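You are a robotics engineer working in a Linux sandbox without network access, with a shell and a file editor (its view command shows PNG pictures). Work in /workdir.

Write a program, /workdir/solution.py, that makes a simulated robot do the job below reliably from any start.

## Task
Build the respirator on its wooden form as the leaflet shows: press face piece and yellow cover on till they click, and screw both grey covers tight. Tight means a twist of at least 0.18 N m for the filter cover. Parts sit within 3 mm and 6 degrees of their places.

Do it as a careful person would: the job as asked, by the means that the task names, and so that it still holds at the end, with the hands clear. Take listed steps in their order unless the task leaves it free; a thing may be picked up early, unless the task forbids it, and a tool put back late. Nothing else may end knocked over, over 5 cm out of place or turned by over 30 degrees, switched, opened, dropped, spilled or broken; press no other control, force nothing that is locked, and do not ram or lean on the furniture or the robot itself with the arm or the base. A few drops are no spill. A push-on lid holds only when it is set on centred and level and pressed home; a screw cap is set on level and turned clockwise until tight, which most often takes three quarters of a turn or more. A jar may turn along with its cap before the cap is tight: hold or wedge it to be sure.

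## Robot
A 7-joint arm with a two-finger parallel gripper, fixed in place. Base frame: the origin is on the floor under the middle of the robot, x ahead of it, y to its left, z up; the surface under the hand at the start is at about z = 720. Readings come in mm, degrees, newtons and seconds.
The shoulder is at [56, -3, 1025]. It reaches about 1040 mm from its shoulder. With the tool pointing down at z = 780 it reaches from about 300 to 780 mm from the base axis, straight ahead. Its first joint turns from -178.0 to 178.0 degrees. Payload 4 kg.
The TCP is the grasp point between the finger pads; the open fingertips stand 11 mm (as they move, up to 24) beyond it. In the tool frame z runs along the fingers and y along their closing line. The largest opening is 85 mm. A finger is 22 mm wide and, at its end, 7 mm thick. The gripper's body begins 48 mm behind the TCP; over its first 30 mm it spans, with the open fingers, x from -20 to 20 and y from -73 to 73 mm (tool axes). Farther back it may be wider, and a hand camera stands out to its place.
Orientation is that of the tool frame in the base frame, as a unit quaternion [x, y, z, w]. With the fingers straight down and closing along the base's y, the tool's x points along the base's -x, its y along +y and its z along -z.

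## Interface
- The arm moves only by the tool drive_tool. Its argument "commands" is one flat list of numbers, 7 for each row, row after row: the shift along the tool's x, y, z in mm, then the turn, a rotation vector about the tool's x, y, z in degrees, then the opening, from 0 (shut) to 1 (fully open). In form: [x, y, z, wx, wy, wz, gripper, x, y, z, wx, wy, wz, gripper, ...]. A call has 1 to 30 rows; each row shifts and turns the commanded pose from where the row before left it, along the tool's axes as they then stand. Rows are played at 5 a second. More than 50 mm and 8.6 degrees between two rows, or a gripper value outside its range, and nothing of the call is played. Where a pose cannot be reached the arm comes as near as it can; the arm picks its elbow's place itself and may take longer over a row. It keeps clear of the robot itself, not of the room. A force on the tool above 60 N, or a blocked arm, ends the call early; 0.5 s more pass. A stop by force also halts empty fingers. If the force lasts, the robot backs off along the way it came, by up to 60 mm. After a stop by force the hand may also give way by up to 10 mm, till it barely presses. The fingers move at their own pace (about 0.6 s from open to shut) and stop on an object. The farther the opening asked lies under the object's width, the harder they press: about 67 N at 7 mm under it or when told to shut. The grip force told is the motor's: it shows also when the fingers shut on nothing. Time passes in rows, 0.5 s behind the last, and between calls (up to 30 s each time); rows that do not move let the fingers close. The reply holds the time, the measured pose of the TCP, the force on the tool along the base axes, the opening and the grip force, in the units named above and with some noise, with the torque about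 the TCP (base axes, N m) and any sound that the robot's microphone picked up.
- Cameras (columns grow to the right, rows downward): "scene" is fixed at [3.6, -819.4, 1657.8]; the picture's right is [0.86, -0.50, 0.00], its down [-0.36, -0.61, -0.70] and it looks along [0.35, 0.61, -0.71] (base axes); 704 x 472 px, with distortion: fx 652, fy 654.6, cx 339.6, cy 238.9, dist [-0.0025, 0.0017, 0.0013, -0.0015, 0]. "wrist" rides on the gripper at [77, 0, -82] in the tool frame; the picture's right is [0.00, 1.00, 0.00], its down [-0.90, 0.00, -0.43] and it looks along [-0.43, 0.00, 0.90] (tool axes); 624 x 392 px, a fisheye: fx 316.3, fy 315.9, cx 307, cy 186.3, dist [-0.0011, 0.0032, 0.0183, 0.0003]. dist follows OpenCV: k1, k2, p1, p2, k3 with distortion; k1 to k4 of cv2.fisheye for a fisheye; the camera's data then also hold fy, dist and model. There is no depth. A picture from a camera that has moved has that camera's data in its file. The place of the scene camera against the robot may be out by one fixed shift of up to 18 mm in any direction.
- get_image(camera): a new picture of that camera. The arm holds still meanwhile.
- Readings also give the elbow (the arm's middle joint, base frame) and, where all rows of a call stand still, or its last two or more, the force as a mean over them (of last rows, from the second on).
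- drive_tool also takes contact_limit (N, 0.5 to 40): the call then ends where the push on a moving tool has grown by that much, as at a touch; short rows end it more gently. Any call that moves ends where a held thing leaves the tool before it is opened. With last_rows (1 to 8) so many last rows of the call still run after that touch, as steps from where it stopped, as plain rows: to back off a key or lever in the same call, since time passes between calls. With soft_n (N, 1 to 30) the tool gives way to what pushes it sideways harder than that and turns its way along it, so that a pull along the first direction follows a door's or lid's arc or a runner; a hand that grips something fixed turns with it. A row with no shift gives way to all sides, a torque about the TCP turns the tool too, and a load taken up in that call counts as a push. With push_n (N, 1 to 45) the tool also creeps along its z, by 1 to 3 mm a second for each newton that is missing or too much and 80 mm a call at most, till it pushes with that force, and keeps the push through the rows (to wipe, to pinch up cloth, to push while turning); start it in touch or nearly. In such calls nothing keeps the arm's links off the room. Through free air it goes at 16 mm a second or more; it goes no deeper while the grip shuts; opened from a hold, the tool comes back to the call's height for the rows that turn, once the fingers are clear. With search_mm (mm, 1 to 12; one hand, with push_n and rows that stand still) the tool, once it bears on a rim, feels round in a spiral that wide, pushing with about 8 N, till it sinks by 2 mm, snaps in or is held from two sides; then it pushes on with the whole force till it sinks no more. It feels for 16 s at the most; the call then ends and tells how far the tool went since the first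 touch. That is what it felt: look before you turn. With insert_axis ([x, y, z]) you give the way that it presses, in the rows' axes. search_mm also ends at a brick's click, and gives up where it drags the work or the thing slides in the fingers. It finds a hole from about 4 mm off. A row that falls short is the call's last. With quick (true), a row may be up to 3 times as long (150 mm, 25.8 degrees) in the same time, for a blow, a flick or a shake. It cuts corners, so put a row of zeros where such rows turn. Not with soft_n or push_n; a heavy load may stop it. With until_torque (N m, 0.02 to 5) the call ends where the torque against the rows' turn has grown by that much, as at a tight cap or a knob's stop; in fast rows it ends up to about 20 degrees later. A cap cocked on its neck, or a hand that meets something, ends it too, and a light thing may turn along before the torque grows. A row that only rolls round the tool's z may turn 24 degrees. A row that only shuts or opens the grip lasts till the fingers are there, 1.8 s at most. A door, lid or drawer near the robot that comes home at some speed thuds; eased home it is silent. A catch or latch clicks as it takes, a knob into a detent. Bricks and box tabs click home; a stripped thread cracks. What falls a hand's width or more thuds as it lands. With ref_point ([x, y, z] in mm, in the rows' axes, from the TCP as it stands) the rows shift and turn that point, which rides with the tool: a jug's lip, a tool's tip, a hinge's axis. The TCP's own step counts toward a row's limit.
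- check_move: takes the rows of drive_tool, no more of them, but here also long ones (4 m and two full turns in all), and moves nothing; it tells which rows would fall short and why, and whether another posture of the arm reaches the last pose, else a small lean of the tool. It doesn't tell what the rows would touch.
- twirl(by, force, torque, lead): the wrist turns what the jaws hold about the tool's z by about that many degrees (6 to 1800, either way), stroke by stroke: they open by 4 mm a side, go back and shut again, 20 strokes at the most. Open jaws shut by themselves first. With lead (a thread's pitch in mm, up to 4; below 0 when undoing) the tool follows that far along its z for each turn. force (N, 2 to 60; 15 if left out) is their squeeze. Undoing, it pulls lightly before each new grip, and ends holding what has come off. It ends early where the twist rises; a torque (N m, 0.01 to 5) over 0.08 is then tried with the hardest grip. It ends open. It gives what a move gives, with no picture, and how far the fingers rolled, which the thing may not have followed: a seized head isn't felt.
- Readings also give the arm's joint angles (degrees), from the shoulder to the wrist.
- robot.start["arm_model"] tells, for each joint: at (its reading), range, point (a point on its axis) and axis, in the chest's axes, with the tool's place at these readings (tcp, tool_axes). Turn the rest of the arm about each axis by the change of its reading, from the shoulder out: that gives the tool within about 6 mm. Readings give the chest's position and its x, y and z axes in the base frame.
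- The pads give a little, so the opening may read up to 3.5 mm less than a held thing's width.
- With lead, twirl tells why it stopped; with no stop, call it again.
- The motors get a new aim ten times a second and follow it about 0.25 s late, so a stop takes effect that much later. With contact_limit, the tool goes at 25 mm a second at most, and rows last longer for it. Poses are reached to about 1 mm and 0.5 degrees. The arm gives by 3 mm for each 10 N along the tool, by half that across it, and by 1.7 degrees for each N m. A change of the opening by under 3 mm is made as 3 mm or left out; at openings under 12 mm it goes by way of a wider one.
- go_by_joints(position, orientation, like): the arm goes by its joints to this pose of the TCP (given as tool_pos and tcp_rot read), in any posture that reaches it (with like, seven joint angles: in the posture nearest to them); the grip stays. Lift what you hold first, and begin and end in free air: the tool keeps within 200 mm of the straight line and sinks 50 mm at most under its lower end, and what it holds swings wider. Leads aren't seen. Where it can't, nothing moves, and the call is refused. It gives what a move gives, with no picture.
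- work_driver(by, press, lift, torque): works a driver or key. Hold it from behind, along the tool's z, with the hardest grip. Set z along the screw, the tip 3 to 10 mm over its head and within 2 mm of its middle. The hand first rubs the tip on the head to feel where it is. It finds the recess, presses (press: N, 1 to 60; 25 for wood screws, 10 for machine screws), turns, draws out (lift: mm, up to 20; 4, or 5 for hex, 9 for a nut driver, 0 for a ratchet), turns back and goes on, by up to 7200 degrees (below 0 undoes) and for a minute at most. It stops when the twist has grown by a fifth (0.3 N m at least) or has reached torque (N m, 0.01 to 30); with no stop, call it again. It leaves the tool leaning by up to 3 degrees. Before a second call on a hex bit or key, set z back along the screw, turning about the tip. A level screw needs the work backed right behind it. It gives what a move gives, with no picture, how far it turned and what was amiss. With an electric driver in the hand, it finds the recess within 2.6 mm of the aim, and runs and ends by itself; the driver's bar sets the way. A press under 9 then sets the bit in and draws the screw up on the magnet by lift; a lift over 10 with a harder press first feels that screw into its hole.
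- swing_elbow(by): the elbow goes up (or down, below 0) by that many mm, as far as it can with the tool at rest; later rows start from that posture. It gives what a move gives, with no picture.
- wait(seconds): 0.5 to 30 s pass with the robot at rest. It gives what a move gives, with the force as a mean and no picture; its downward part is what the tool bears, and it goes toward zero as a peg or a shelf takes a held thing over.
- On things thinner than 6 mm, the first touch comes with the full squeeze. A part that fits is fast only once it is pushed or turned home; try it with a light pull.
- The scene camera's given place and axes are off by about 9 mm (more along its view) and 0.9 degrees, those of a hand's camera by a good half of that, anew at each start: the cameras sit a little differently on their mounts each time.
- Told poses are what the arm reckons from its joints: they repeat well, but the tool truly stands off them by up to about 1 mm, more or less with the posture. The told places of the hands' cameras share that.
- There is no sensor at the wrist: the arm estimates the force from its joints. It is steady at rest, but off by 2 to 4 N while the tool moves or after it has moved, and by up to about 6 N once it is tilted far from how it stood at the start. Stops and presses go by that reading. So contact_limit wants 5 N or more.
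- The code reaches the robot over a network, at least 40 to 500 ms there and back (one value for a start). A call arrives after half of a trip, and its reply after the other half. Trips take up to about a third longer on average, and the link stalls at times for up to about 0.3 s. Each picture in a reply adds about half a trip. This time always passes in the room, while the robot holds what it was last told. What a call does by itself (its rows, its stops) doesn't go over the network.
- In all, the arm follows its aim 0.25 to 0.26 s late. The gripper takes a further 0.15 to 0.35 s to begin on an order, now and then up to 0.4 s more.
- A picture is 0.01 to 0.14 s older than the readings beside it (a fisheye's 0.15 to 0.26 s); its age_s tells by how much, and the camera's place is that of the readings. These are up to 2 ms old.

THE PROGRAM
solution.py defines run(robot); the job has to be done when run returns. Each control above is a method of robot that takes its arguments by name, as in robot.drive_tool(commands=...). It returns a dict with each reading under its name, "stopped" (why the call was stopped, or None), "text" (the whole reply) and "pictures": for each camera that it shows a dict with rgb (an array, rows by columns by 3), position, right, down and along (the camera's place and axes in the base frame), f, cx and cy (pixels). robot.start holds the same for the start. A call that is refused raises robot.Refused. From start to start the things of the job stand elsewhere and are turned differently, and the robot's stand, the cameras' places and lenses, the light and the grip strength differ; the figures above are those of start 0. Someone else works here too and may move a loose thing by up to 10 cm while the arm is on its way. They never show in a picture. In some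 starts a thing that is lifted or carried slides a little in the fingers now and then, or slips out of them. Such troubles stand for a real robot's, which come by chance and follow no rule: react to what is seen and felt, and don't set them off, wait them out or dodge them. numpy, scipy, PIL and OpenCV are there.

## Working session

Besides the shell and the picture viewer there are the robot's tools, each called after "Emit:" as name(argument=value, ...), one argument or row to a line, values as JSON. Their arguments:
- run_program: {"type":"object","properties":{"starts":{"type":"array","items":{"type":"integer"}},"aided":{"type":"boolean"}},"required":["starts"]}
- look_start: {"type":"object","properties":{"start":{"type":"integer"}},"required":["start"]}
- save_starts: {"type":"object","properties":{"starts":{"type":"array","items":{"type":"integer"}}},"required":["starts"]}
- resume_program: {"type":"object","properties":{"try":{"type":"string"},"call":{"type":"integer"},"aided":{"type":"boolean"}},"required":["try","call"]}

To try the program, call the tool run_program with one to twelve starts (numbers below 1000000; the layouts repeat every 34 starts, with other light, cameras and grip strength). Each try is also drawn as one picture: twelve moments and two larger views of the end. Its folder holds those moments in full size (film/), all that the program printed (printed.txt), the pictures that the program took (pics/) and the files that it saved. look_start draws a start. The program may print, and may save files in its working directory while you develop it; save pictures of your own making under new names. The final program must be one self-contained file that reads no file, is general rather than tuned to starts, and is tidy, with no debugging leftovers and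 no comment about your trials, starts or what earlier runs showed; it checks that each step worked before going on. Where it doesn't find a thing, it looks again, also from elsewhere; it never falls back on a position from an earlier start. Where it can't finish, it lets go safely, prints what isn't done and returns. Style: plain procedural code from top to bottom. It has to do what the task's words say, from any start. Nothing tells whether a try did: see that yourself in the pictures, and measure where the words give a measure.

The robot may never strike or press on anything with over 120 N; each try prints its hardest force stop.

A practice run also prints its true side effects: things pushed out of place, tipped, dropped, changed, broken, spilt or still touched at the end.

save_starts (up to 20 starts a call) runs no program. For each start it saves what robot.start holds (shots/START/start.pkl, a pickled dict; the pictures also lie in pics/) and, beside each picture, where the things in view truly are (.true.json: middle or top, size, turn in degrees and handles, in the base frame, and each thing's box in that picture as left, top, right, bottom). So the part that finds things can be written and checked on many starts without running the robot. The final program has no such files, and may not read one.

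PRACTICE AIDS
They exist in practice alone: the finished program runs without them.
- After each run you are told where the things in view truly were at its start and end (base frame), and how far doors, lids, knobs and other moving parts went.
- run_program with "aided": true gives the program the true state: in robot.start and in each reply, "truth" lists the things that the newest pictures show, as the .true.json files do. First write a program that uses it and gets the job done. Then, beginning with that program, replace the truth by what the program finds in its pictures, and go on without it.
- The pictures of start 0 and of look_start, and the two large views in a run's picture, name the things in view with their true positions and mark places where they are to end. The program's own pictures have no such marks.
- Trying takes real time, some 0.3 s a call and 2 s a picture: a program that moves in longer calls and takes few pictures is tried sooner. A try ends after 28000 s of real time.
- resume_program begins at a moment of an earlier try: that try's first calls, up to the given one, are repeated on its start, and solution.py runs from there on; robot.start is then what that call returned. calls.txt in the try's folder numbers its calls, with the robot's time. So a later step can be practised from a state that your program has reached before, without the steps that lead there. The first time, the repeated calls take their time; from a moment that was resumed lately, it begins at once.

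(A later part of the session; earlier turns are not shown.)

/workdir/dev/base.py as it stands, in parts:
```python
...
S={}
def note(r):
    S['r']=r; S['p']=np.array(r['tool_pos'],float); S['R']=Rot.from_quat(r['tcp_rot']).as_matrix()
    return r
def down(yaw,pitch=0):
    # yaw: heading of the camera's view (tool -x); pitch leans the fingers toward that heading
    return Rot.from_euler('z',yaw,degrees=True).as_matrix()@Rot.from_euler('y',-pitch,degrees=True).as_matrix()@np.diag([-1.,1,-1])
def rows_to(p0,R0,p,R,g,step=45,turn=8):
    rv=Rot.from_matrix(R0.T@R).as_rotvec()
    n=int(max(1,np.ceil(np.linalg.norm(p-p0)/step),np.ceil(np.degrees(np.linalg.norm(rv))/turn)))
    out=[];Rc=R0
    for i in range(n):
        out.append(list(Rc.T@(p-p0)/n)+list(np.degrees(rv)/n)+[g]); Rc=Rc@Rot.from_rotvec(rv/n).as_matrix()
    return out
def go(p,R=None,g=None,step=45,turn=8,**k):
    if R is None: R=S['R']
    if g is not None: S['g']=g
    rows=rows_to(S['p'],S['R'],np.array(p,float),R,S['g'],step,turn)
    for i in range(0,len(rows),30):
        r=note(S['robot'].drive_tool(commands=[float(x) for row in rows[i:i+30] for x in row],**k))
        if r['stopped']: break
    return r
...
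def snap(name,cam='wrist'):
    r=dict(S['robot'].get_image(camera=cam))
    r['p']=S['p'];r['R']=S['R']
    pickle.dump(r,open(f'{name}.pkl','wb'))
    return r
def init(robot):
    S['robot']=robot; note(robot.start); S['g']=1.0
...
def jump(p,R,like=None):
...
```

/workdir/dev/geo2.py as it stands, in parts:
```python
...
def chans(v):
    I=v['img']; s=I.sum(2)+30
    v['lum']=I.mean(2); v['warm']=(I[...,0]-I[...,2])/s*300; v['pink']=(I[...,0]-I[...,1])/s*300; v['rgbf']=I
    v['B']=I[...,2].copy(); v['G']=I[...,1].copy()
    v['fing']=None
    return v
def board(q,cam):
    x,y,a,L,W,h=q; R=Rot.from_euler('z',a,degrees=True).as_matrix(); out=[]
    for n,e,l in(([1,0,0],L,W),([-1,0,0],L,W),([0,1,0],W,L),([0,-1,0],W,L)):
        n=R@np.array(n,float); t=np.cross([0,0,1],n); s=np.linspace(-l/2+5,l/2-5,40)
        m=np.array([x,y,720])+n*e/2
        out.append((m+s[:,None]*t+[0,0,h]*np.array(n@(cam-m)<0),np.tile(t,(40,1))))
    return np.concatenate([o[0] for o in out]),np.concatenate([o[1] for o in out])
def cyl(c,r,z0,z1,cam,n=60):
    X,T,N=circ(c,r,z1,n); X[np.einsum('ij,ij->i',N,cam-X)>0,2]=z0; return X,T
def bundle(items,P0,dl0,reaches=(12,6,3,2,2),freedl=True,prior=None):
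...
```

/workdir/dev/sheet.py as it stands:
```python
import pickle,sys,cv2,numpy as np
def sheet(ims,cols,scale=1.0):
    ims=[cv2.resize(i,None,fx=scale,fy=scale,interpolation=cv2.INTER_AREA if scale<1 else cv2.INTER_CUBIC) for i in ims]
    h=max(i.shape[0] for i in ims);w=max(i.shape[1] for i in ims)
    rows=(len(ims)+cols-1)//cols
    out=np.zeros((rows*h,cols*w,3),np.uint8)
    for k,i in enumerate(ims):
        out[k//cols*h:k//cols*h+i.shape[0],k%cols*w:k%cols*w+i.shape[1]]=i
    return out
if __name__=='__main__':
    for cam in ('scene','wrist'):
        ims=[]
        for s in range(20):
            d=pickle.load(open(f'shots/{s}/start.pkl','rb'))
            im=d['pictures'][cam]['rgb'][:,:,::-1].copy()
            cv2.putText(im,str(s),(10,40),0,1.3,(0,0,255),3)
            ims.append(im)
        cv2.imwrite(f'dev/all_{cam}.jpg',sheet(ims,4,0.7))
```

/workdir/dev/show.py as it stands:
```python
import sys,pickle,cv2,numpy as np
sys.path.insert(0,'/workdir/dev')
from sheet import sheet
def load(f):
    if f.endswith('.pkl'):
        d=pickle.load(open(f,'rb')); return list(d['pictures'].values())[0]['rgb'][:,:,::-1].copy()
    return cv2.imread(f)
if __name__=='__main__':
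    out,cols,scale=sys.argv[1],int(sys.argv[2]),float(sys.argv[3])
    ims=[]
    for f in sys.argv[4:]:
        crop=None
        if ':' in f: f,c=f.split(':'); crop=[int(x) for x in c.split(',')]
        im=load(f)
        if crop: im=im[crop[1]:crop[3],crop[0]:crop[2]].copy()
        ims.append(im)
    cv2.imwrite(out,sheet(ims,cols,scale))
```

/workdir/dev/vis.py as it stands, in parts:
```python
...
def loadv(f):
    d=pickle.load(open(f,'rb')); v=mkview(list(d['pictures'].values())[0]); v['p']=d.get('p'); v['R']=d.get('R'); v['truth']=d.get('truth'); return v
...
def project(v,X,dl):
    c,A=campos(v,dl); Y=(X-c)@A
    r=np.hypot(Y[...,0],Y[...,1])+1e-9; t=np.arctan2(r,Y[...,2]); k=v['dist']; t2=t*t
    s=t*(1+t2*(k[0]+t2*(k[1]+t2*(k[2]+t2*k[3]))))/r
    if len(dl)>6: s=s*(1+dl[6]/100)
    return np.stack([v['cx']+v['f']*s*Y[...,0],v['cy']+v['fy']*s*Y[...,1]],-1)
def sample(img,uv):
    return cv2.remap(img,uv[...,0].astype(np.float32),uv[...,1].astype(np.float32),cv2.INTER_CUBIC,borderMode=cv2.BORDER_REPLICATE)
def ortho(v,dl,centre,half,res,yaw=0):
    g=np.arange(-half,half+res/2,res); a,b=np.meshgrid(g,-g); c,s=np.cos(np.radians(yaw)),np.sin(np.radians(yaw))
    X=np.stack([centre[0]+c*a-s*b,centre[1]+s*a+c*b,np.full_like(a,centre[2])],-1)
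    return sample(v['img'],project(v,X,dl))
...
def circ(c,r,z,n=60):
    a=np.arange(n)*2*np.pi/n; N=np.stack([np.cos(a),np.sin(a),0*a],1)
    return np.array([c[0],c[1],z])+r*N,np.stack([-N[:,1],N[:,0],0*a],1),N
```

View /workdir/dev/a.jpg

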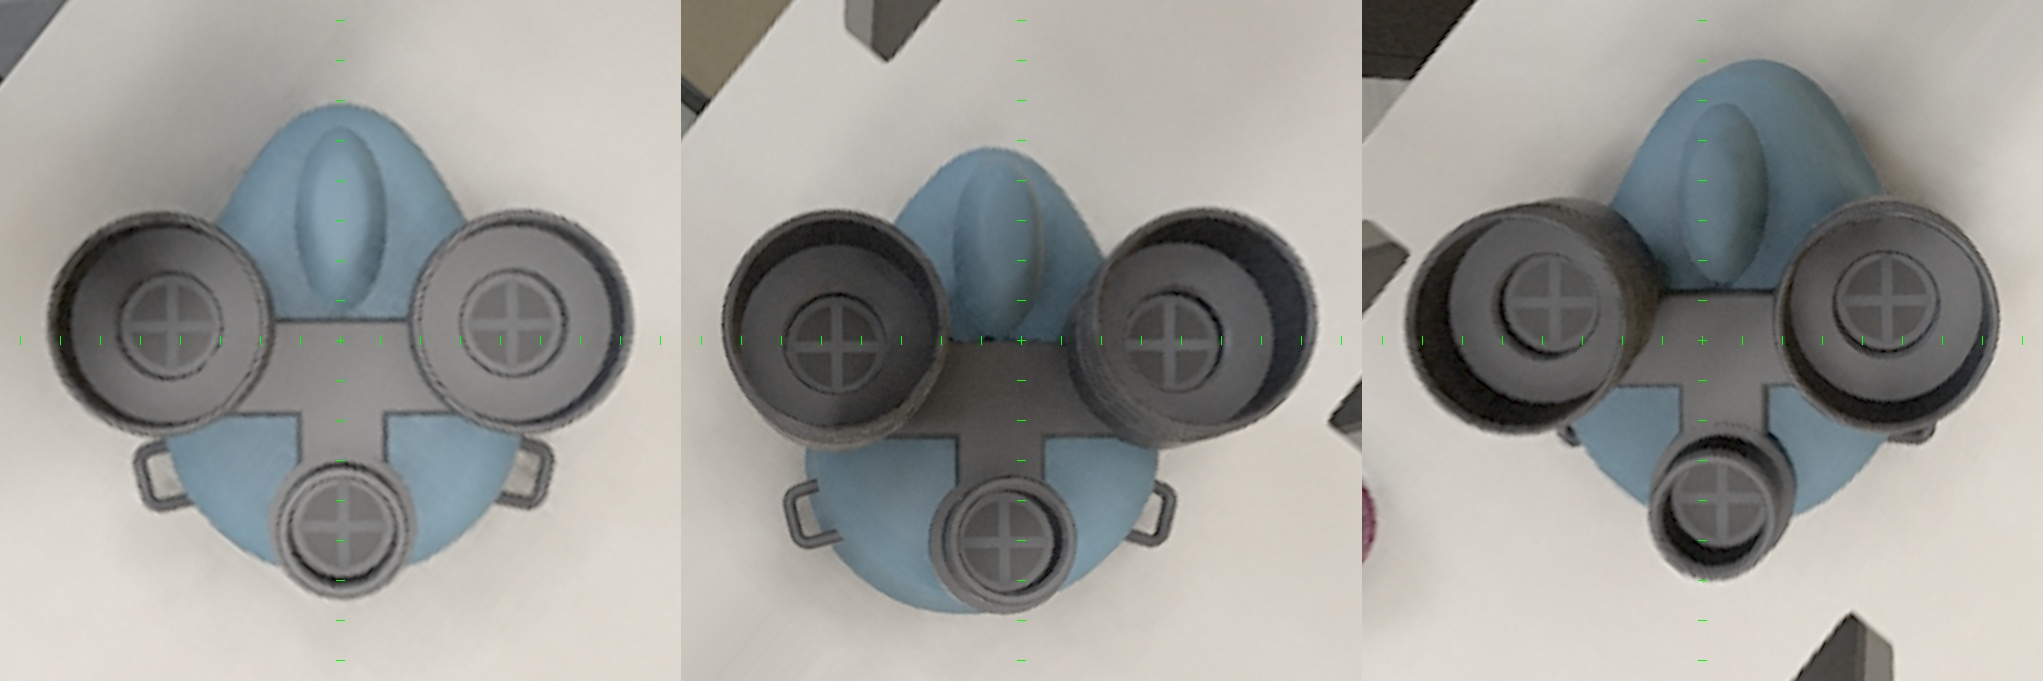

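```bash
cd /workdir; cat dev/base.py - > solution.py <<'E'
def st(tag):
    r=S['r'];print(tag,r['time_s'],r['tool_pos'],r['ft_force'],r['grip_width'],r['finger_force'],r['stopped'])
def raw(rows,**k):
    return note(S['robot'].drive_tool(commands=[float(x) for r in rows for x in r],**k))
def run(robot):
    init(robot)
    jump([500,-150,980],down(180))
    k=0
    for p in ([540,-150,1080],[530,-150,980],[515,-150,900],[500,-150,830],[500,-60,900],[500,-240,900],[430,-150,900],[580,-150,900]):
        go(p,down(180)); note(robot.wait(seconds=0.5)); snap(f't{k}'); k+=1
    go([500,30,900],down(180)); go([500,30,760])
    st('a')
    for i in range(3):
        raw([[0,0,0,0,0,0,1]]); st('zero')
    for i in range(3):
        raw([[0.3,0,0,0,0,0,1]]); st('x+.3')
    for g in (1,0.7,0.45,0.15,0):
        S['g']=g
        raw([[0,0,0,0,0,0,g]]); st('g'); snap(f'g{int(g*100)}')
        r=go([500,30,720],down(180),step=2,contact_limit=6); st('touch'); 
        if g==1: print(r['text'])
        note(robot.wait(seconds=0.5)); st('w')
        raw([[0,0,0,0,0,0,g]]*2); st('zero')
        go([500,30,750])
    go([500,30,900])
E
```

```text
(no output)
```

Emit:
run_program(
  starts=[9],
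)

```text
start 9: the program ran to its end; ended at 76 s after 64 calls; force stops 0; side effects: none; picture: runs/006_start9/film.png
truly, at the start (base frame, mm): valve disc middle [573.0, 66.0, 729.0], turned 47.0 degrees; valve disc middle [652.0, 179.0, 729.0], turned 46.0 degrees; valve disc middle [613.0, -320.0, 729.0], turned -106.0 degrees; pleated filter middle [309.0, -75.0, 731.0], turned 111.0 degrees; pleated filter middle [325.0, -446.0, 731.0], turned -9.0 degrees; respirator face piece middle [376.0, 93.0, 751.0], turned 39.0 degrees; filter cover middle [417.0, -376.0, 732.0], turned -39.0 degrees; filter cover middle [351.0, -227.0, 732.0], turned -106.0 degrees; outlet cover middle [601.0, -441.0, 731.0], turned -135.0 degrees; respirator leaflet middle [797.0, -222.0, 853.0], turned -88.0 degrees
truly, at the end (base frame, mm): valve disc middle [573.0, 66.0, 729.0], turned 47.0 degrees; valve disc middle [652.0, 179.0, 729.0], turned 46.0 degrees; valve disc middle [613.0, -320.0, 729.0], turned -106.0 degrees; pleated filter middle [309.0, -75.0, 731.0], turned 111.0 degrees; pleated filter middle [325.0, -446.0, 731.0], turned -9.0 degrees; respirator face piece middle [376.0, 93.0, 751.0], turned 39.0 degrees; filter cover middle [417.0, -376.0, 732.0], turned -39.0 degrees; filter cover middle [351.0, -227.0, 732.0], turned -106.0 degrees; outlet cover middle [601.0, -441.0, 731.0], turned -135.0 degrees; respirator leaflet middle [797.0, -222.0, 853.0], turned -88.0 degrees
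5, -0.3, -2.1] 85.2 0.1 None
touch 45.3 [500.7, 29.7, 730.8] [-3.3, -0.2, -0.7] 85.2 0.2 stopped in row 18: the force on the tool changed by as much as was asked; the commanded pose now lies on the row's line, as far along as the tool got
time_s: 45.3
tool_pos: [500.7, 29.7, 730.8]
tcp_rot: [1.0, 0.0, 0.0, 0.0]
ft_force: [-3.3, -0.2, -0.7]
ft_torque: [-0.01, -0.34, 0.08]
grip_width: 85.2
finger_force: 0.2
joint angles: [3.2, 45.4, -0.7, 107.7, 1.1, 27.0, -4.6]
elbow: [359.0, 11.0, 1320.0]
joints allow a turn about the tool's z of: [230.0, -240.0]
chest position: [-0.0, 0.1, 1024.6]
chest axes: [[1.0, 0.0, 0.0], [0.0, 1.0, 0.0], [0.0, 0.0, 1.0]]
stopped in row 18: the force on the tool changed by as much as was asked; the commanded pose now lies on the row's line, as far along as the tool got
w 46.4 [500.8, 29.7, 730.9] [-3.2, -0.1, -0.9] 85.2 0.1 None
zero 47.5 [500.8, 29.7, 730.9] [-3.3, -0.1, -0.9] 85.2 0.2 None
g 49.5 [499.8, 30.4, 750.2] [-1.1, -3.2, -1.2] 59.3 0.0 None
touch 52.1 [500.2, 29.8, 738.9] [-1.4, -1.5, 0.2] 59.3 0.1 stopped in row 8: the force on the tool changed by as much as was asked; the commanded pose now lies on the row's line, as far along as the tool got
w 53.2 [500.3, 29.8, 739.0] [-1.4, -1.4, -0.1] 59.3 0.2 None
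zero 54.2 [500.3, 29.8, 739.0] [-1.4, -1.5, -0.1] 59.3 0.3 None
g 56.3 [499.9, 29.8, 749.9] [-0.4, -1.5, -1.0] 38.4 0.0 None
touch 58.2 [499.9, 30.1, 742.8] [1.0, -1.1, -0.4] 38.4 0.1 stopped in row 5: the force on the tool changed by as much as was asked; the commanded pose now lies on the row's line, as far along as the tool got
w 59.4 [499.8, 30.1, 742.8] [0.8, -1.1, -0.7] 38.4 0.0 None
zero 60.4 [499.8, 30.1, 742.8] [0.8, -1.0, -0.7] 38.4 0.0 None
g 62.5 [499.6, 29.6, 749.6] [-1.7, -0.1, -0.6] 13.2 0.1 None
touch 64.5 [500.0, 29.8, 744.3] [-2.3, -0.6, -0.5] 13.2 0.1 stopped in row 6: the force on the tool changed by as much as was asked; the commanded pose now lies on the row's line, as far along as the tool got
w 65.6 [500.1, 29.8, 744.3] [-2.1, -0.6, -1.0] 13.2 0.1 None
zero 66.6 [500.1, 29.8, 744.3] [-2.1, -0.6, -1.0] 13.2 0.0 None
g 68.7 [499.4, 29.7, 749.8] [-1.8, 0.7, -1.7] 0.0 27.1 None
touch 70.5 [500.1, 30.3, 743.8] [-1.4, -0.5, 1.6] 0.0 26.8 stopped in row 5: the force on the tool changed by as much as was asked; the commanded pose now lies on the row's line, as far along as the tool got
w 71.6 [500.1, 30.3, 743.8] [-1.4, -0.5, 1.3] 0.0 27.0 None
zero 72.7 [500.1, 30.3, 743.8] [-1.3, -0.5, 1.4] 0.0 27.1 None
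```

```bash
cd /workdir; head -9 runs/006_start9/printed.txt | cut -c1-100; cat > dev/geo5.py <<'E'
from geo2 import *
np.set_printoptions(precision=2,suppress=True,linewidth=160)
L=lambda n:chans(loadv(D+n+'.pkl'))
V=[L(f'form{k}') for k in range(10)]
T=[chans(loadv(f'/workdir/runs/006_start9/t{k}.pkl')) for k in range(8)]
dl=np.array([0.1,2.2,-2.5,-0.3,-0.09,0.2])
for name,VV in(('T',T),('T+V',T+[V[i] for i in(0,1,2,4,6,7,8,9)])):
  for d0 in(dl,np.r_[dl,0]):
    items=[(v,lambda q,cam:board([q[0],q[1],q[2],q[3],q[3],q[4]],cam),'rgbf',0) for v in VV]
    P,d,r=bundle(items,[509.5,-150,0,179,8],d0,reaches=(4,2,2))
    print(name,P,d,np.array([np.median(np.abs(x)) for x in r]))
E
python3 dev/geo5.py; cd runs/006_start9; python3 ../../dev/show.py ../../dev/a.jpg 3 1.0 t0.pkl g{100,70,45,15,0}.pkl
```

```text
a 35.0 [500.0, 31.3, 760.5] [-1.5, -0.3, -2.0] 85.2 0.0 None
zero 35.8 [500.0, 31.2, 760.4] [-1.5, -0.2, -2.1] 85.2 0.0 None
zero 36.6 [500.0, 31.2, 760.4] [-1.5, -0.3, -2.1] 85.2 0.0 None
zero 37.5 [500.0, 31.1, 760.4] [-1.6, -0.3, -2.1] 85.2 0.1 None
x+.3 38.3 [500.0, 31.2, 760.4] [-1.5, -0.3, -2.1] 85.2 0.1 None
x+.3 39.1 [500.0, 31.2, 760.4] [-1.5, -0.3, -2.1] 85.2 0.1 None
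x+.3 40.0 [500.0, 31.1, 760.4] [-1.5, -0.3, -2.1] 85.2 0.1 None
g 40.8 [500.0, 31.2, 760.4] [-1.5, -0.3, -2.1] 85.2 0.1 None
touch 45.3 [500.7, 29.7, 730.8] [-3.3, -0.2, -0.7] 85.2 0.2 stopped in row 18: the force on the tool
T [ 516.89 -155.2    -0.04  170.12    5.36] [ 7.62 -6.11  8.48 -0.49 -0.25  0.29] [0.26 0.19 0.19 0.18 0.23 0.15 0.17 0.22]
T [ 517.05 -155.87   -0.04  170.1     5.29] [ 8.3  -6.17  7.35 -0.47 -0.25  0.3   0.43] [0.23 0.19 0.19 0.13 0.19 0.14 0.16 0.19]
T+V [ 510.   -148.65   -0.05  169.62    8.97] [ 0.46  1.5   8.86 -0.48 -0.16  0.33] [0.26 0.23 0.21 0.35 0.29 0.22 0.17 0.29 0.11 0.18 0.31 0.31 0.32 0.28 0.4  0.33]
T+V [ 509.98 -148.63   -0.06  169.66    8.91] [ 0.53  1.54  7.88 -0.48 -0.17  0.33  0.38] [0.21 0.21 0.21 0.31 0.28 0.28 0.15 0.27 0.12 0.18 0.3  0.38 0.4  0.27 0.34 0.35]
```

View /workdir/dev/a.jpg

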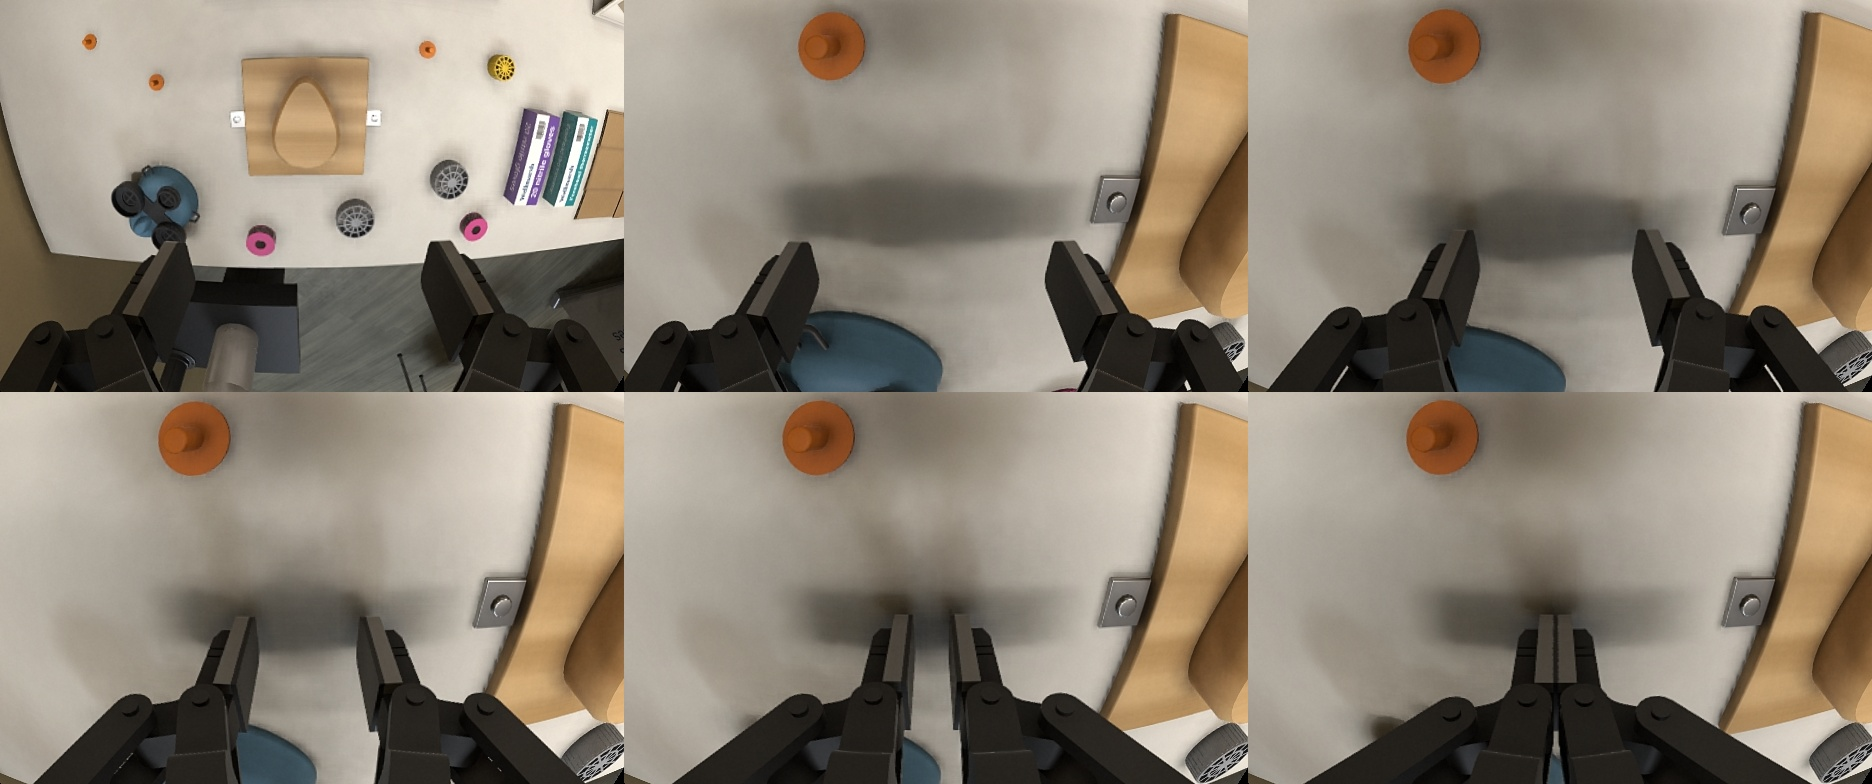

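```bash
cd /workdir; cat dev/base.py - > solution.py <<'E'
C={}
def mv(p,R=None,step=45,turn=8,tag='',extra=0,**k):
    if R is None: R=C['R']
    p=np.array(p,float)
    rows=rows_to(C['p'],C['R'],p,R,1,step,turn)+[[0,0,0,0,0,0,1]]*extra
    r=note(S['robot'].drive_tool(commands=[float(x) for row in rows for x in row],**k))
    C['p']=p;C['R']=R
    print(tag,p,'err',(S['p']-p).round(1),np.degrees(Rot.from_matrix(S['R']@R.T).as_rotvec()).round(1),r['ft_force'])
def run(robot):
    init(robot)
    jump([500,-150,980],down(180)); C['p']=np.array([500,-150,980.]);C['R']=down(180)
    mv([500,-150,980]);mv([500,-150,850]);mv([500,-150,850]);
    for d in(0.5,1,1.5,2,2.5,3,2.5,2,1.5,1,0.5,0): mv([500+d,-150,850],tag='x')
    for d in(0.5,1,1.5,2,2.5,2,1.5,1,0.5,0): mv([500,-150+d,850],tag='y')
    for i in range(3):
        mv([500,-150,820],step=3,tag='slowdown'); mv([500,-150,850],step=30,tag='up')
    mv([500,-150,820],step=30,tag='down'); mv([500,-150,850],step=3,tag='slowup')
    mv([400,-100,850]);mv([400,-100,820],step=5); mv([600,-200,850]); mv([600,-200,820],step=5);mv([600,-200,800],step=5)
    mv([500,-150,850],down(90));mv([500,-150,820],step=5);mv([500,-150,850],down(180));mv([500,-150,850],down(270));mv([500,-150,820],step=5)
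E
```

```text
(no output)
```

Emit:
run_program(
  starts=[9],
  aided=true,
)

```text
start 9: the program ran to its end; ended at 66 s after 44 calls; force stops 0; side effects: none; picture: runs/007_start9/film.png
truly, at the start (base frame, mm): valve disc middle [573.0, 66.0, 729.0], turned 47.0 degrees; valve disc middle [652.0, 179.0, 729.0], turned 46.0 degrees; valve disc middle [613.0, -320.0, 729.0], turned -106.0 degrees; pleated filter middle [309.0, -75.0, 731.0], turned 111.0 degrees; pleated filter middle [325.0, -446.0, 731.0], turned -9.0 degrees; respirator face piece middle [376.0, 93.0, 751.0], turned 39.0 degrees; filter cover middle [417.0, -376.0, 732.0], turned -39.0 degrees; filter cover middle [351.0, -227.0, 732.0], turned -106.0 degrees; outlet cover middle [601.0, -441.0, 731.0], turned -135.0 degrees; respirator leaflet middle [797.0, -222.0, 853.0], turned -88.0 degrees
truly, at the end (base frame, mm): valve disc middle [573.0, 66.0, 729.0], turned 47.0 degrees; valve disc middle [652.0, 179.0, 729.0], turned 46.0 degrees; valve disc middle [613.0, -320.0, 729.0], turned -106.0 degrees; pleated filter middle [309.0, -75.0, 731.0], turned 111.0 degrees; pleated filter middle [325.0, -446.0, 731.0], turned -9.0 degrees; respirator face piece middle [376.0, 93.0, 751.0], turned 39.0 degrees; filter cover middle [417.0, -376.0, 732.0], turned -39.0 degrees; filter cover middle [351.0, -227.0, 732.0], turned -106.0 degrees; outlet cover middle [601.0, -441.0, 731.0], turned -135.0 degrees; respirator leaflet middle [797.0, -222.0, 853.0], turned -88.0 degrees; glove pack middle [460.0, -530.0, 739.0], turned -1.0 degrees
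.7 -0.1  0.1] [ 0.   0.  -0.1] [-2.3, 0.2, 0.0]
x [ 501. -150.  850.] err [-0.1 -0.4  0.6] [-0.  -0.1 -0.2] [-2.2, 0.2, -0.6]
x [ 500.5 -150.   850. ] err [ 0.4 -0.3  0.5] [ 0.   0.  -0.1] [-2.1, 0.1, -0.6]
x [ 500. -150.  850.] err [-0.1  0.4  0.3] [-0.  -0.1 -0.1] [-2.0, -0.3, -1.0]
y [ 500.  -149.5  850. ] err [-0.1 -0.1  0.4] [-0.  -0.1 -0.1] [-2.0, -0.3, -1.0]
y [ 500. -149.  850.] err [-0.2 -0.7  0.3] [ 0.   0.  -0.1] [-2.0, -0.4, -1.0]
y [ 500.  -148.5  850. ] err [-0.1  0.4  0.1] [-0.  -0.1 -0.1] [-1.6, 0.3, -0.2]
y [ 500. -148.  850.] err [-0.1 -0.2  0.2] [-0.  -0.1 -0.1] [-1.6, 0.3, -0.2]
y [ 500.  -147.5  850. ] err [-0.1 -0.7  0.1] [ 0.   0.  -0.1] [-1.6, 0.3, -0.2]
y [ 500. -148.  850.] err [-0.1 -0.1  0.1] [-0.  -0.1 -0.1] [-1.6, 0.3, -0.3]
y [ 500.  -148.5  850. ] err [-0.1  0.3  0.1] [ 0.   0.  -0.1] [-1.6, 0.3, -0.2]
y [ 500. -149.  850.] err [-0.2 -0.6  0.3] [ 0.   0.  -0.1] [-0.7, 1.1, -0.8]
y [ 500.  -149.5  850. ] err [-0.2 -0.1  0.2] [ 0.   0.  -0.1] [-0.7, 1.1, -0.7]
y [ 500. -150.  850.] err [-0.1  0.4  0.2] [-0.  -0.1 -0.1] [-0.7, 1.1, -0.8]
slowdown [ 500. -150.  820.] err [ 0.1  0.2 -0.2] [ 0.   0.  -0.1] [-2.8, -1.5, 0.2]
up [ 500. -150.  850.] err [0.  0.  0.3] [-0.  -0.1 -0.1] [0.9, -1.3, -0.4]
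slowdown [ 500. -150.  820.] err [0.2 0.  0.1] [ 0.   0.  -0.1] [-1.1, -0.9, 0.3]
up [ 500. -150.  850.] err [ 0.3 -0.1  0.2] [-0.  -0.1 -0.2] [-2.5, -1.6, -1.3]
slowdown [ 500. -150.  820.] err [-0.3  0.1  0.1] [ 0.   0.  -0.1] [-1.9, 0.6, -0.8]
up [ 500. -150.  850.] err [-0.1 -0.1  0.9] [-0.  -0.2 -0.2] [-2.3, -0.1, -1.6]
down [ 500. -150.  820.] err [0.5 0.  0.4] [ 0.   0.  -0.1] [0.0, -1.5, -1.4]
slowup [ 500. -150.  850.] err [ 0.  -0.2  0.4] [-0.  -0.1 -0.1] [-1.5, -0.2, -2.6]
 [ 400. -100.  850.] err [-0.2 -0.2  0. ] [-0.  -0.1 -0.1] [-0.6, 0.0, -0.1]
 [ 400. -100.  820.] err [-0.1  0.1 -0.5] [ 0.   0.  -0.1] [-0.9, -0.8, 0.8]
 [ 600. -200.  850.] err [-0.1 -0.7 -1.3] [ 0.2  0.2 -0.2] [-0.8, 0.8, -0.7]
 [ 600. -200.  820.] err [-0.7 -0.1 -0.3] [ 0.1 -0.  -0.2] [-0.1, -1.0, -1.8]
 [ 600. -200.  800.] err [-0.6 -0.4 -0.8] [ 0.1 -0.  -0.2] [-1.5, -0.1, -0.8]
 [ 500. -150.  850.] err [ 0.2 -0.2  1.4] [ 0.1 -0.2  0.1] [0.3, 0.7, -1.8]
 [ 500. -150.  820.] err [ 0.  -0.1  0.2] [ 0.1 -0.1  0.2] [0.5, 0.4, 0.5]
 [ 500. -150.  850.] err [-0.1 -0.6  0.9] [-0.3 -0.1  0.3] [-2.6, -1.2, -0.8]
 [ 500. -150.  850.] err [-0.2  0.2  0.6] [-0.2  0.   0.2] [-3.3, 1.1, -1.1]
 [ 500. -150.  820.] err [0.1 0.4 0. ] [-0.2  0.1  0. ] [-0.2, 0.0, -0.7]
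```

```bash
cd /workdir; head -22 runs/007_start9/printed.txt
```

```text
 [ 500. -150.  980.] err [ 0.1 -0.4 -0.1] [ 0.2  0.1 -0.2] [-1.3, -0.2, -0.8]
 [ 500. -150.  850.] err [ 0.4 -0.1 -0.3] [ 0.   0.1 -0.1] [-2.1, -1.3, 1.1]
 [ 500. -150.  850.] err [ 0.  -0.1  0.2] [-0.  -0.1 -0.1] [-1.8, -0.8, 1.8]
x [ 500.5 -150.   850. ] err [-0.4 -0.1  0.2] [-0.  -0.1 -0.1] [-1.8, -0.8, 1.8]
x [ 501. -150.  850.] err [-0.4  0.1 -0.2] [ 0.   0.  -0.1] [-2.7, 0.2, 0.6]
x [ 501.5 -150.   850. ] err [-0.8 -0.1  0.3] [-0.  -0.1 -0.1] [-2.3, 0.2, 0.6]
x [ 502. -150.  850.] err [0.2 0.  0.1] [ 0.   0.  -0.1] [-2.3, 0.3, 0.0]
x [ 502.5 -150.   850. ] err [-0.3 -0.1  0.1] [ 0.   0.  -0.1] [-2.3, 0.3, 0.0]
x [ 503. -150.  850.] err [-0.8 -0.1  0.2] [ 0.   0.  -0.1] [-2.2, 0.3, 0.0]
x [ 502.5 -150.   850. ] err [-0.3 -0.1  0.1] [ 0.   0.  -0.1] [-2.3, 0.3, 0.0]
x [ 502. -150.  850.] err [ 0.2 -0.1  0.1] [ 0.   0.  -0.1] [-2.3, 0.3, 0.0]
x [ 501.5 -150.   850. ] err [ 0.7 -0.1  0.1] [ 0.   0.  -0.1] [-2.3, 0.2, 0.0]
x [ 501. -150.  850.] err [-0.1 -0.4  0.6] [-0.  -0.1 -0.2] [-2.2, 0.2, -0.6]
x [ 500.5 -150.   850. ] err [ 0.4 -0.3  0.5] [ 0.   0.  -0.1] [-2.1, 0.1, -0.6]
x [ 500. -150.  850.] err [-0.1  0.4  0.3] [-0.  -0.1 -0.1] [-2.0, -0.3, -1.0]
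y [ 500.  -149.5  850. ] err [-0.1 -0.1  0.4] [-0.  -0.1 -0.1] [-2.0, -0.3, -1.0]
y [ 500. -149.  850.] err [-0.2 -0.7  0.3] [ 0.   0.  -0.1] [-2.0, -0.4, -1.0]
y [ 500.  -148.5  850. ] err [-0.1  0.4  0.1] [-0.  -0.1 -0.1] [-1.6, 0.3, -0.2]
y [ 500. -148.  850.] err [-0.1 -0.2  0.2] [-0.  -0.1 -0.1] [-1.6, 0.3, -0.2]
y [ 500.  -147.5  850. ] err [-0.1 -0.7  0.1] [ 0.   0.  -0.1] [-1.6, 0.3, -0.2]
y [ 500. -148.  850.] err [-0.1 -0.1  0.1] [-0.  -0.1 -0.1] [-1.6, 0.3, -0.3]
y [ 500.  -148.5  850. ] err [-0.1  0.3  0.1] [ 0.   0.  -0.1] [-1.6, 0.3, -0.2]
```

```bash
cd /workdir; cat > dev/geo6.py <<'E'
from geo2 import *
np.set_printoptions(precision=2,suppress=True,linewidth=160)
L=lambda n:chans(loadv(D+n+'.pkl'))
V=[L(f'form{k}') for k in range(10)]
T=[chans(loadv(f'/workdir/runs/006_start9/t{k}.pkl')) for k in range(8)]
F=[L(f'filt{k}') for k in range(4)]
Va=[L(f'valve{k}') for k in range(4)]
O=[L(f'outlet{k}') for k in range(3)]
C=[L(f'cover{k}') for k in range(4)]
dl=np.array([0.46,1.5,8.86,-0.48,-0.16,0.33])
items=[(v,lambda q,cam:board([q[0],q[1],q[2],q[3],q[3],q[16]],cam),'rgbf',0) for v in T+V]
items+=[(v,lambda q,cam:cyl(q[4:6],q[6],740,742,cam),'rgbf',0) for v in F]
items+=[(v,lambda q,cam:cyl(q[7:9],q[9],720,722,cam),'rgbf',0) for v in Va]
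items+=[(v,lambda q,cam:cyl(q[10:12],q[12],720,741.5,cam),'rgbf',0) for v in O]
items+=[(v,lambda q,cam:cyl(q[13:15],q[15],720,743.5,cam),'rgbf',0) for v in C]
P,dl,r=bundle(items,[510,-149,0,170,309,-75,24,573,66,12.5,601,-441,19,351,-227,29.5,8],dl,reaches=(4,3,2,2))
print(P,dl,np.array([np.median(np.abs(x)) for x in r]))
np.save('dev/dl9.npy',dl)
def g(im): return (255*(im.clip(0,255)/255)**0.55).astype(np.uint8)[:,:,::-1].copy()
FA=[L(f'face{k}') for k in range(10)]
for v in FA: v['gam']=255*(v['img']/255)**0.5
def loc(q,a,b):
    t=np.radians(q[2]); return q[:2]+a*np.array([np.cos(t),np.sin(t)])+b*np.array([-np.sin(t),np.cos(t)])
def far(c,r,z,cam,sg=1,n=60):
    X,T,N=circ(c,r,z,n); a=np.arctan2(*(cam[:2]-c)[::-1]); 
    a=np.round(a,1)+(np.pi if sg>0 else 0)+np.linspace(-1.3,1.3,n//2); N=np.stack([np.cos(a),np.sin(a),0*a],1)
    return np.array([c[0],c[1],z])+r*N,np.stack([-N[:,1],N[:,0],0*a],1)
def cat(l): return np.concatenate([x[0] for x in l]),np.concatenate([x[1] for x in l])
rim=lambda q,cam:cat([far(loc(q,s*q[3],0),q[4],q[5],cam) for s in(-1,1)])
P,_,r=bundle([(v,rim,'gam',0) for v in FA],[373,97,39,43.5,27,782],dl,freedl=False,reaches=(6,4,2,2))
print('rim',P,np.array([np.median(np.abs(x)) for x in r]))
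q0=P.copy()
def stack(z,c,half):
    return np.median([ortho(v,dl,[c[0],c[1],z],half,0.2,q0[2]) for v in FA[:7]],0)
zs=np.arange(762,784,0.5)
for name,c in(('cupL',loc(q0,-q0[3],0)),('cupR',loc(q0,q0[3],0)),('out',loc(q0,0,-48))):
    sc=[]
    for z in zs:
        o=np.array([ortho(v,dl,[c[0],c[1],z],6,0.3,q0[2]).mean(2) for v in FA[:7]]); o=o-o.mean((1,2),keepdims=True); o/=o.std((1,2),keepdims=True)
        sc.append(o.mean(0).std())
    print(name,'cross z',zs[np.argmax(sc)],max(sc))
ims=[g(stack(z,loc(q0,0,-20),75)*1.5) for z in(767,771,776,782)]
for im in ims:
    for t in range(-70,71,10):
        cv2.line(im,(375+5*t,272),(375+5*t,278),(0,255,0));cv2.line(im,(372,375+5*t),(378,375+5*t),(0,255,0))
cv2.imwrite('dev/a.jpg',sheet([i[100:640] for i in ims],2))
E
time python3 dev/geo6.py
```

```text
[ 510.05 -148.71   -0.05  169.58  309.28  -74.01   23.93  572.83   67.23   12.53  601.06 -439.52   19.01  351.08 -225.41   29.46    9.58] [ 0.07  2.04  8.4  -0.41 -0.09  0.35] [0.32 0.27 0.25 0.46 0.25 0.23 0.19 0.32 0.09 0.16 0.26 0.3  0.26 0.57 0.28 0.57 0.48 0.25 0.45 0.21 0.2  0.46 0.1  0.11 0.96 0.77 0.45 0.26 0.52 0.26 0.45
 0.22 0.5 ]
rim [373.02  96.39  39.04  43.92  26.89 781.38] [0.48 0.23 0.16 0.19 0.16 0.16 0.25 0.16 0.31 0.55]
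cupL cross z 766.5 0.94130117
cupR cross z 766.5 0.93922156
out cross z 767.0 0.85009074
real	0m7.776s
user	0m10.870s
sys	0m0.714s
```

View /workdir/dev/a.jpg

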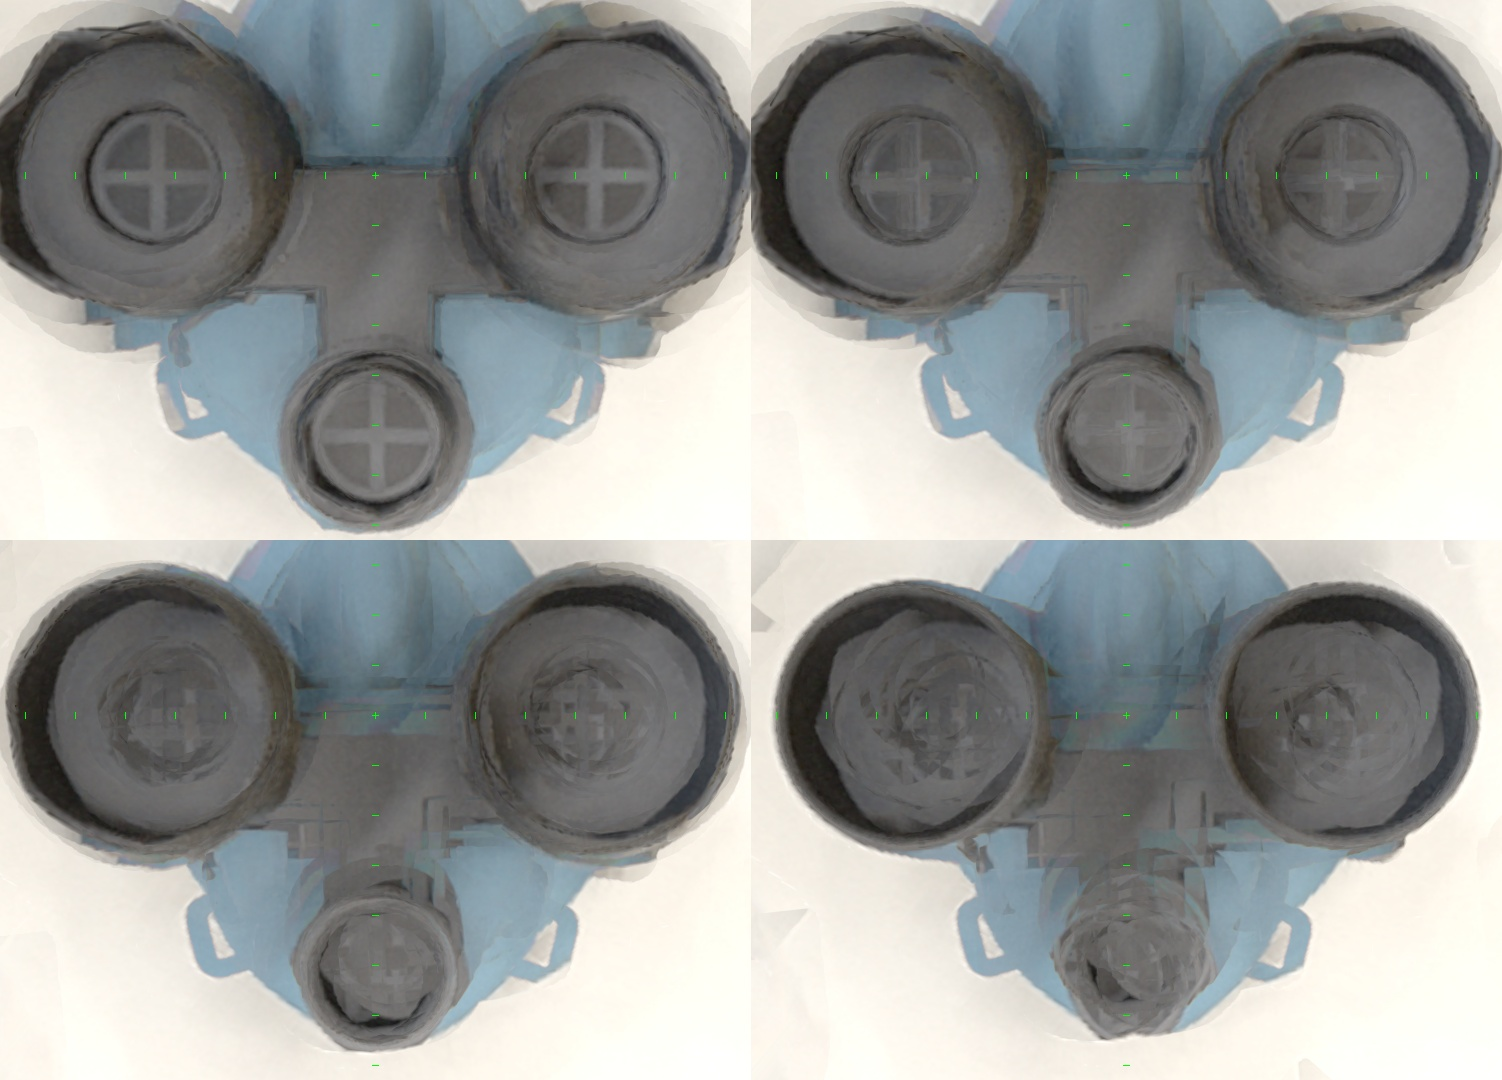

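```bash
cd /workdir; cat > dev/geo7.py <<'E'
from geo2 import *
np.set_printoptions(precision=1,suppress=True,linewidth=200)
L=lambda n:chans(loadv(D+n+'.pkl'))
dl=np.load('dev/dl9.npy')
V=[L(f'form{k}') for k in range(10)]
FA=[L(f'face{k}') for k in range(10)]
q0=np.array([373.02,96.39,39.04])
def loc(q,a,b):
    t=np.radians(q[2]); return q[:2]+a*np.array([np.cos(t),np.sin(t)])+b*np.array([-np.sin(t),np.cos(t)])
# (r,z) edge accumulators
def rz(c,rs,zs,VV,gam=0.5):
    acc=np.zeros((len(zs),len(rs)))
    a=np.linspace(0,2*np.pi,72,endpoint=False)
    for v in VV:
        I=(255*(v['lum']/255)**gam).astype(np.float32)
        for i,z in enumerate(zs):
            X=np.stack([c[0]+rs[None]*np.cos(a)[:,None],c[1]+rs[None]*np.sin(a)[:,None],np.full((72,len(rs)),z)],-1)
            P=sample(I,project(v,X,dl)); acc[i]+=np.minimum(np.abs(np.gradient(P,axis=1)),2.5).mean(0)
    return acc
rs=np.arange(8,31,0.1); zs=np.arange(786,758,-0.1*2.5)
ims=[]
for c in (loc(q0,-44,0),loc(q0,44,0),loc(q0,0,-52)):
    A=rz(c,rs,zs,FA); A=(A-A.min())/(A.max()-A.min())
    im=cv2.resize(cv2.applyColorMap((255*A).astype(np.uint8),cv2.COLORMAP_TURBO),(len(rs)*2,len(zs)*5))
    for r in range(10,31,2): cv2.putText(im,str(r),(int((r-8)*20)-8,12),0,0.4,(255,255,255)); cv2.line(im,(int((r-8)*20),14),(int((r-8)*20),22),(255,255,255))
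    for z in range(760,786,2): cv2.putText(im,str(z),(0,int((786-z)*20)+4),0,0.4,(255,255,255))
    ims.append(im)
cv2.imwrite('dev/a.jpg',sheet(ims,3))
def g(im): return (255*(im.clip(0,255)/255)**0.8).astype(np.uint8)[:,:,::-1].copy()
def grad(o): 
    o=o.mean(2); return np.minimum(np.hypot(cv2.Sobel(o,-1,1,0),cv2.Sobel(o,-1,0,1)),25)*10
ims=[]
for z in (729.6,752,756,760):
    ims.append(np.repeat(np.mean([grad(ortho(v,dl,[510.05,-148.7,z],90,0.4,-90)) for v in V],0)[...,None],3,2).astype(np.uint8))
ims.append(np.repeat(np.mean([grad(ortho(v,dl,[373.02,96.39,720],90,0.4,39)) for v in FA],0)[...,None],3,2).astype(np.uint8))
ims.append(np.repeat(np.mean([grad(ortho(v,dl,[373.02,96.39,735],90,0.4,39)) for v in FA],0)[...,None],3,2).astype(np.uint8))
for im in ims:
    for t in range(-80,81,10):
        cv2.line(im,(225+t*5//2,222),(225+t*5//2,228),(0,255,0));cv2.line(im,(222,225+t*5//2),(228,225+t*5//2),(0,255,0))
cv2.imwrite('dev/b.jpg',sheet(ims,3))
E
time python3 dev/geo7.py
```

```text
real	0m4.143s
user	0m4.064s
sys	0m0.385s
```

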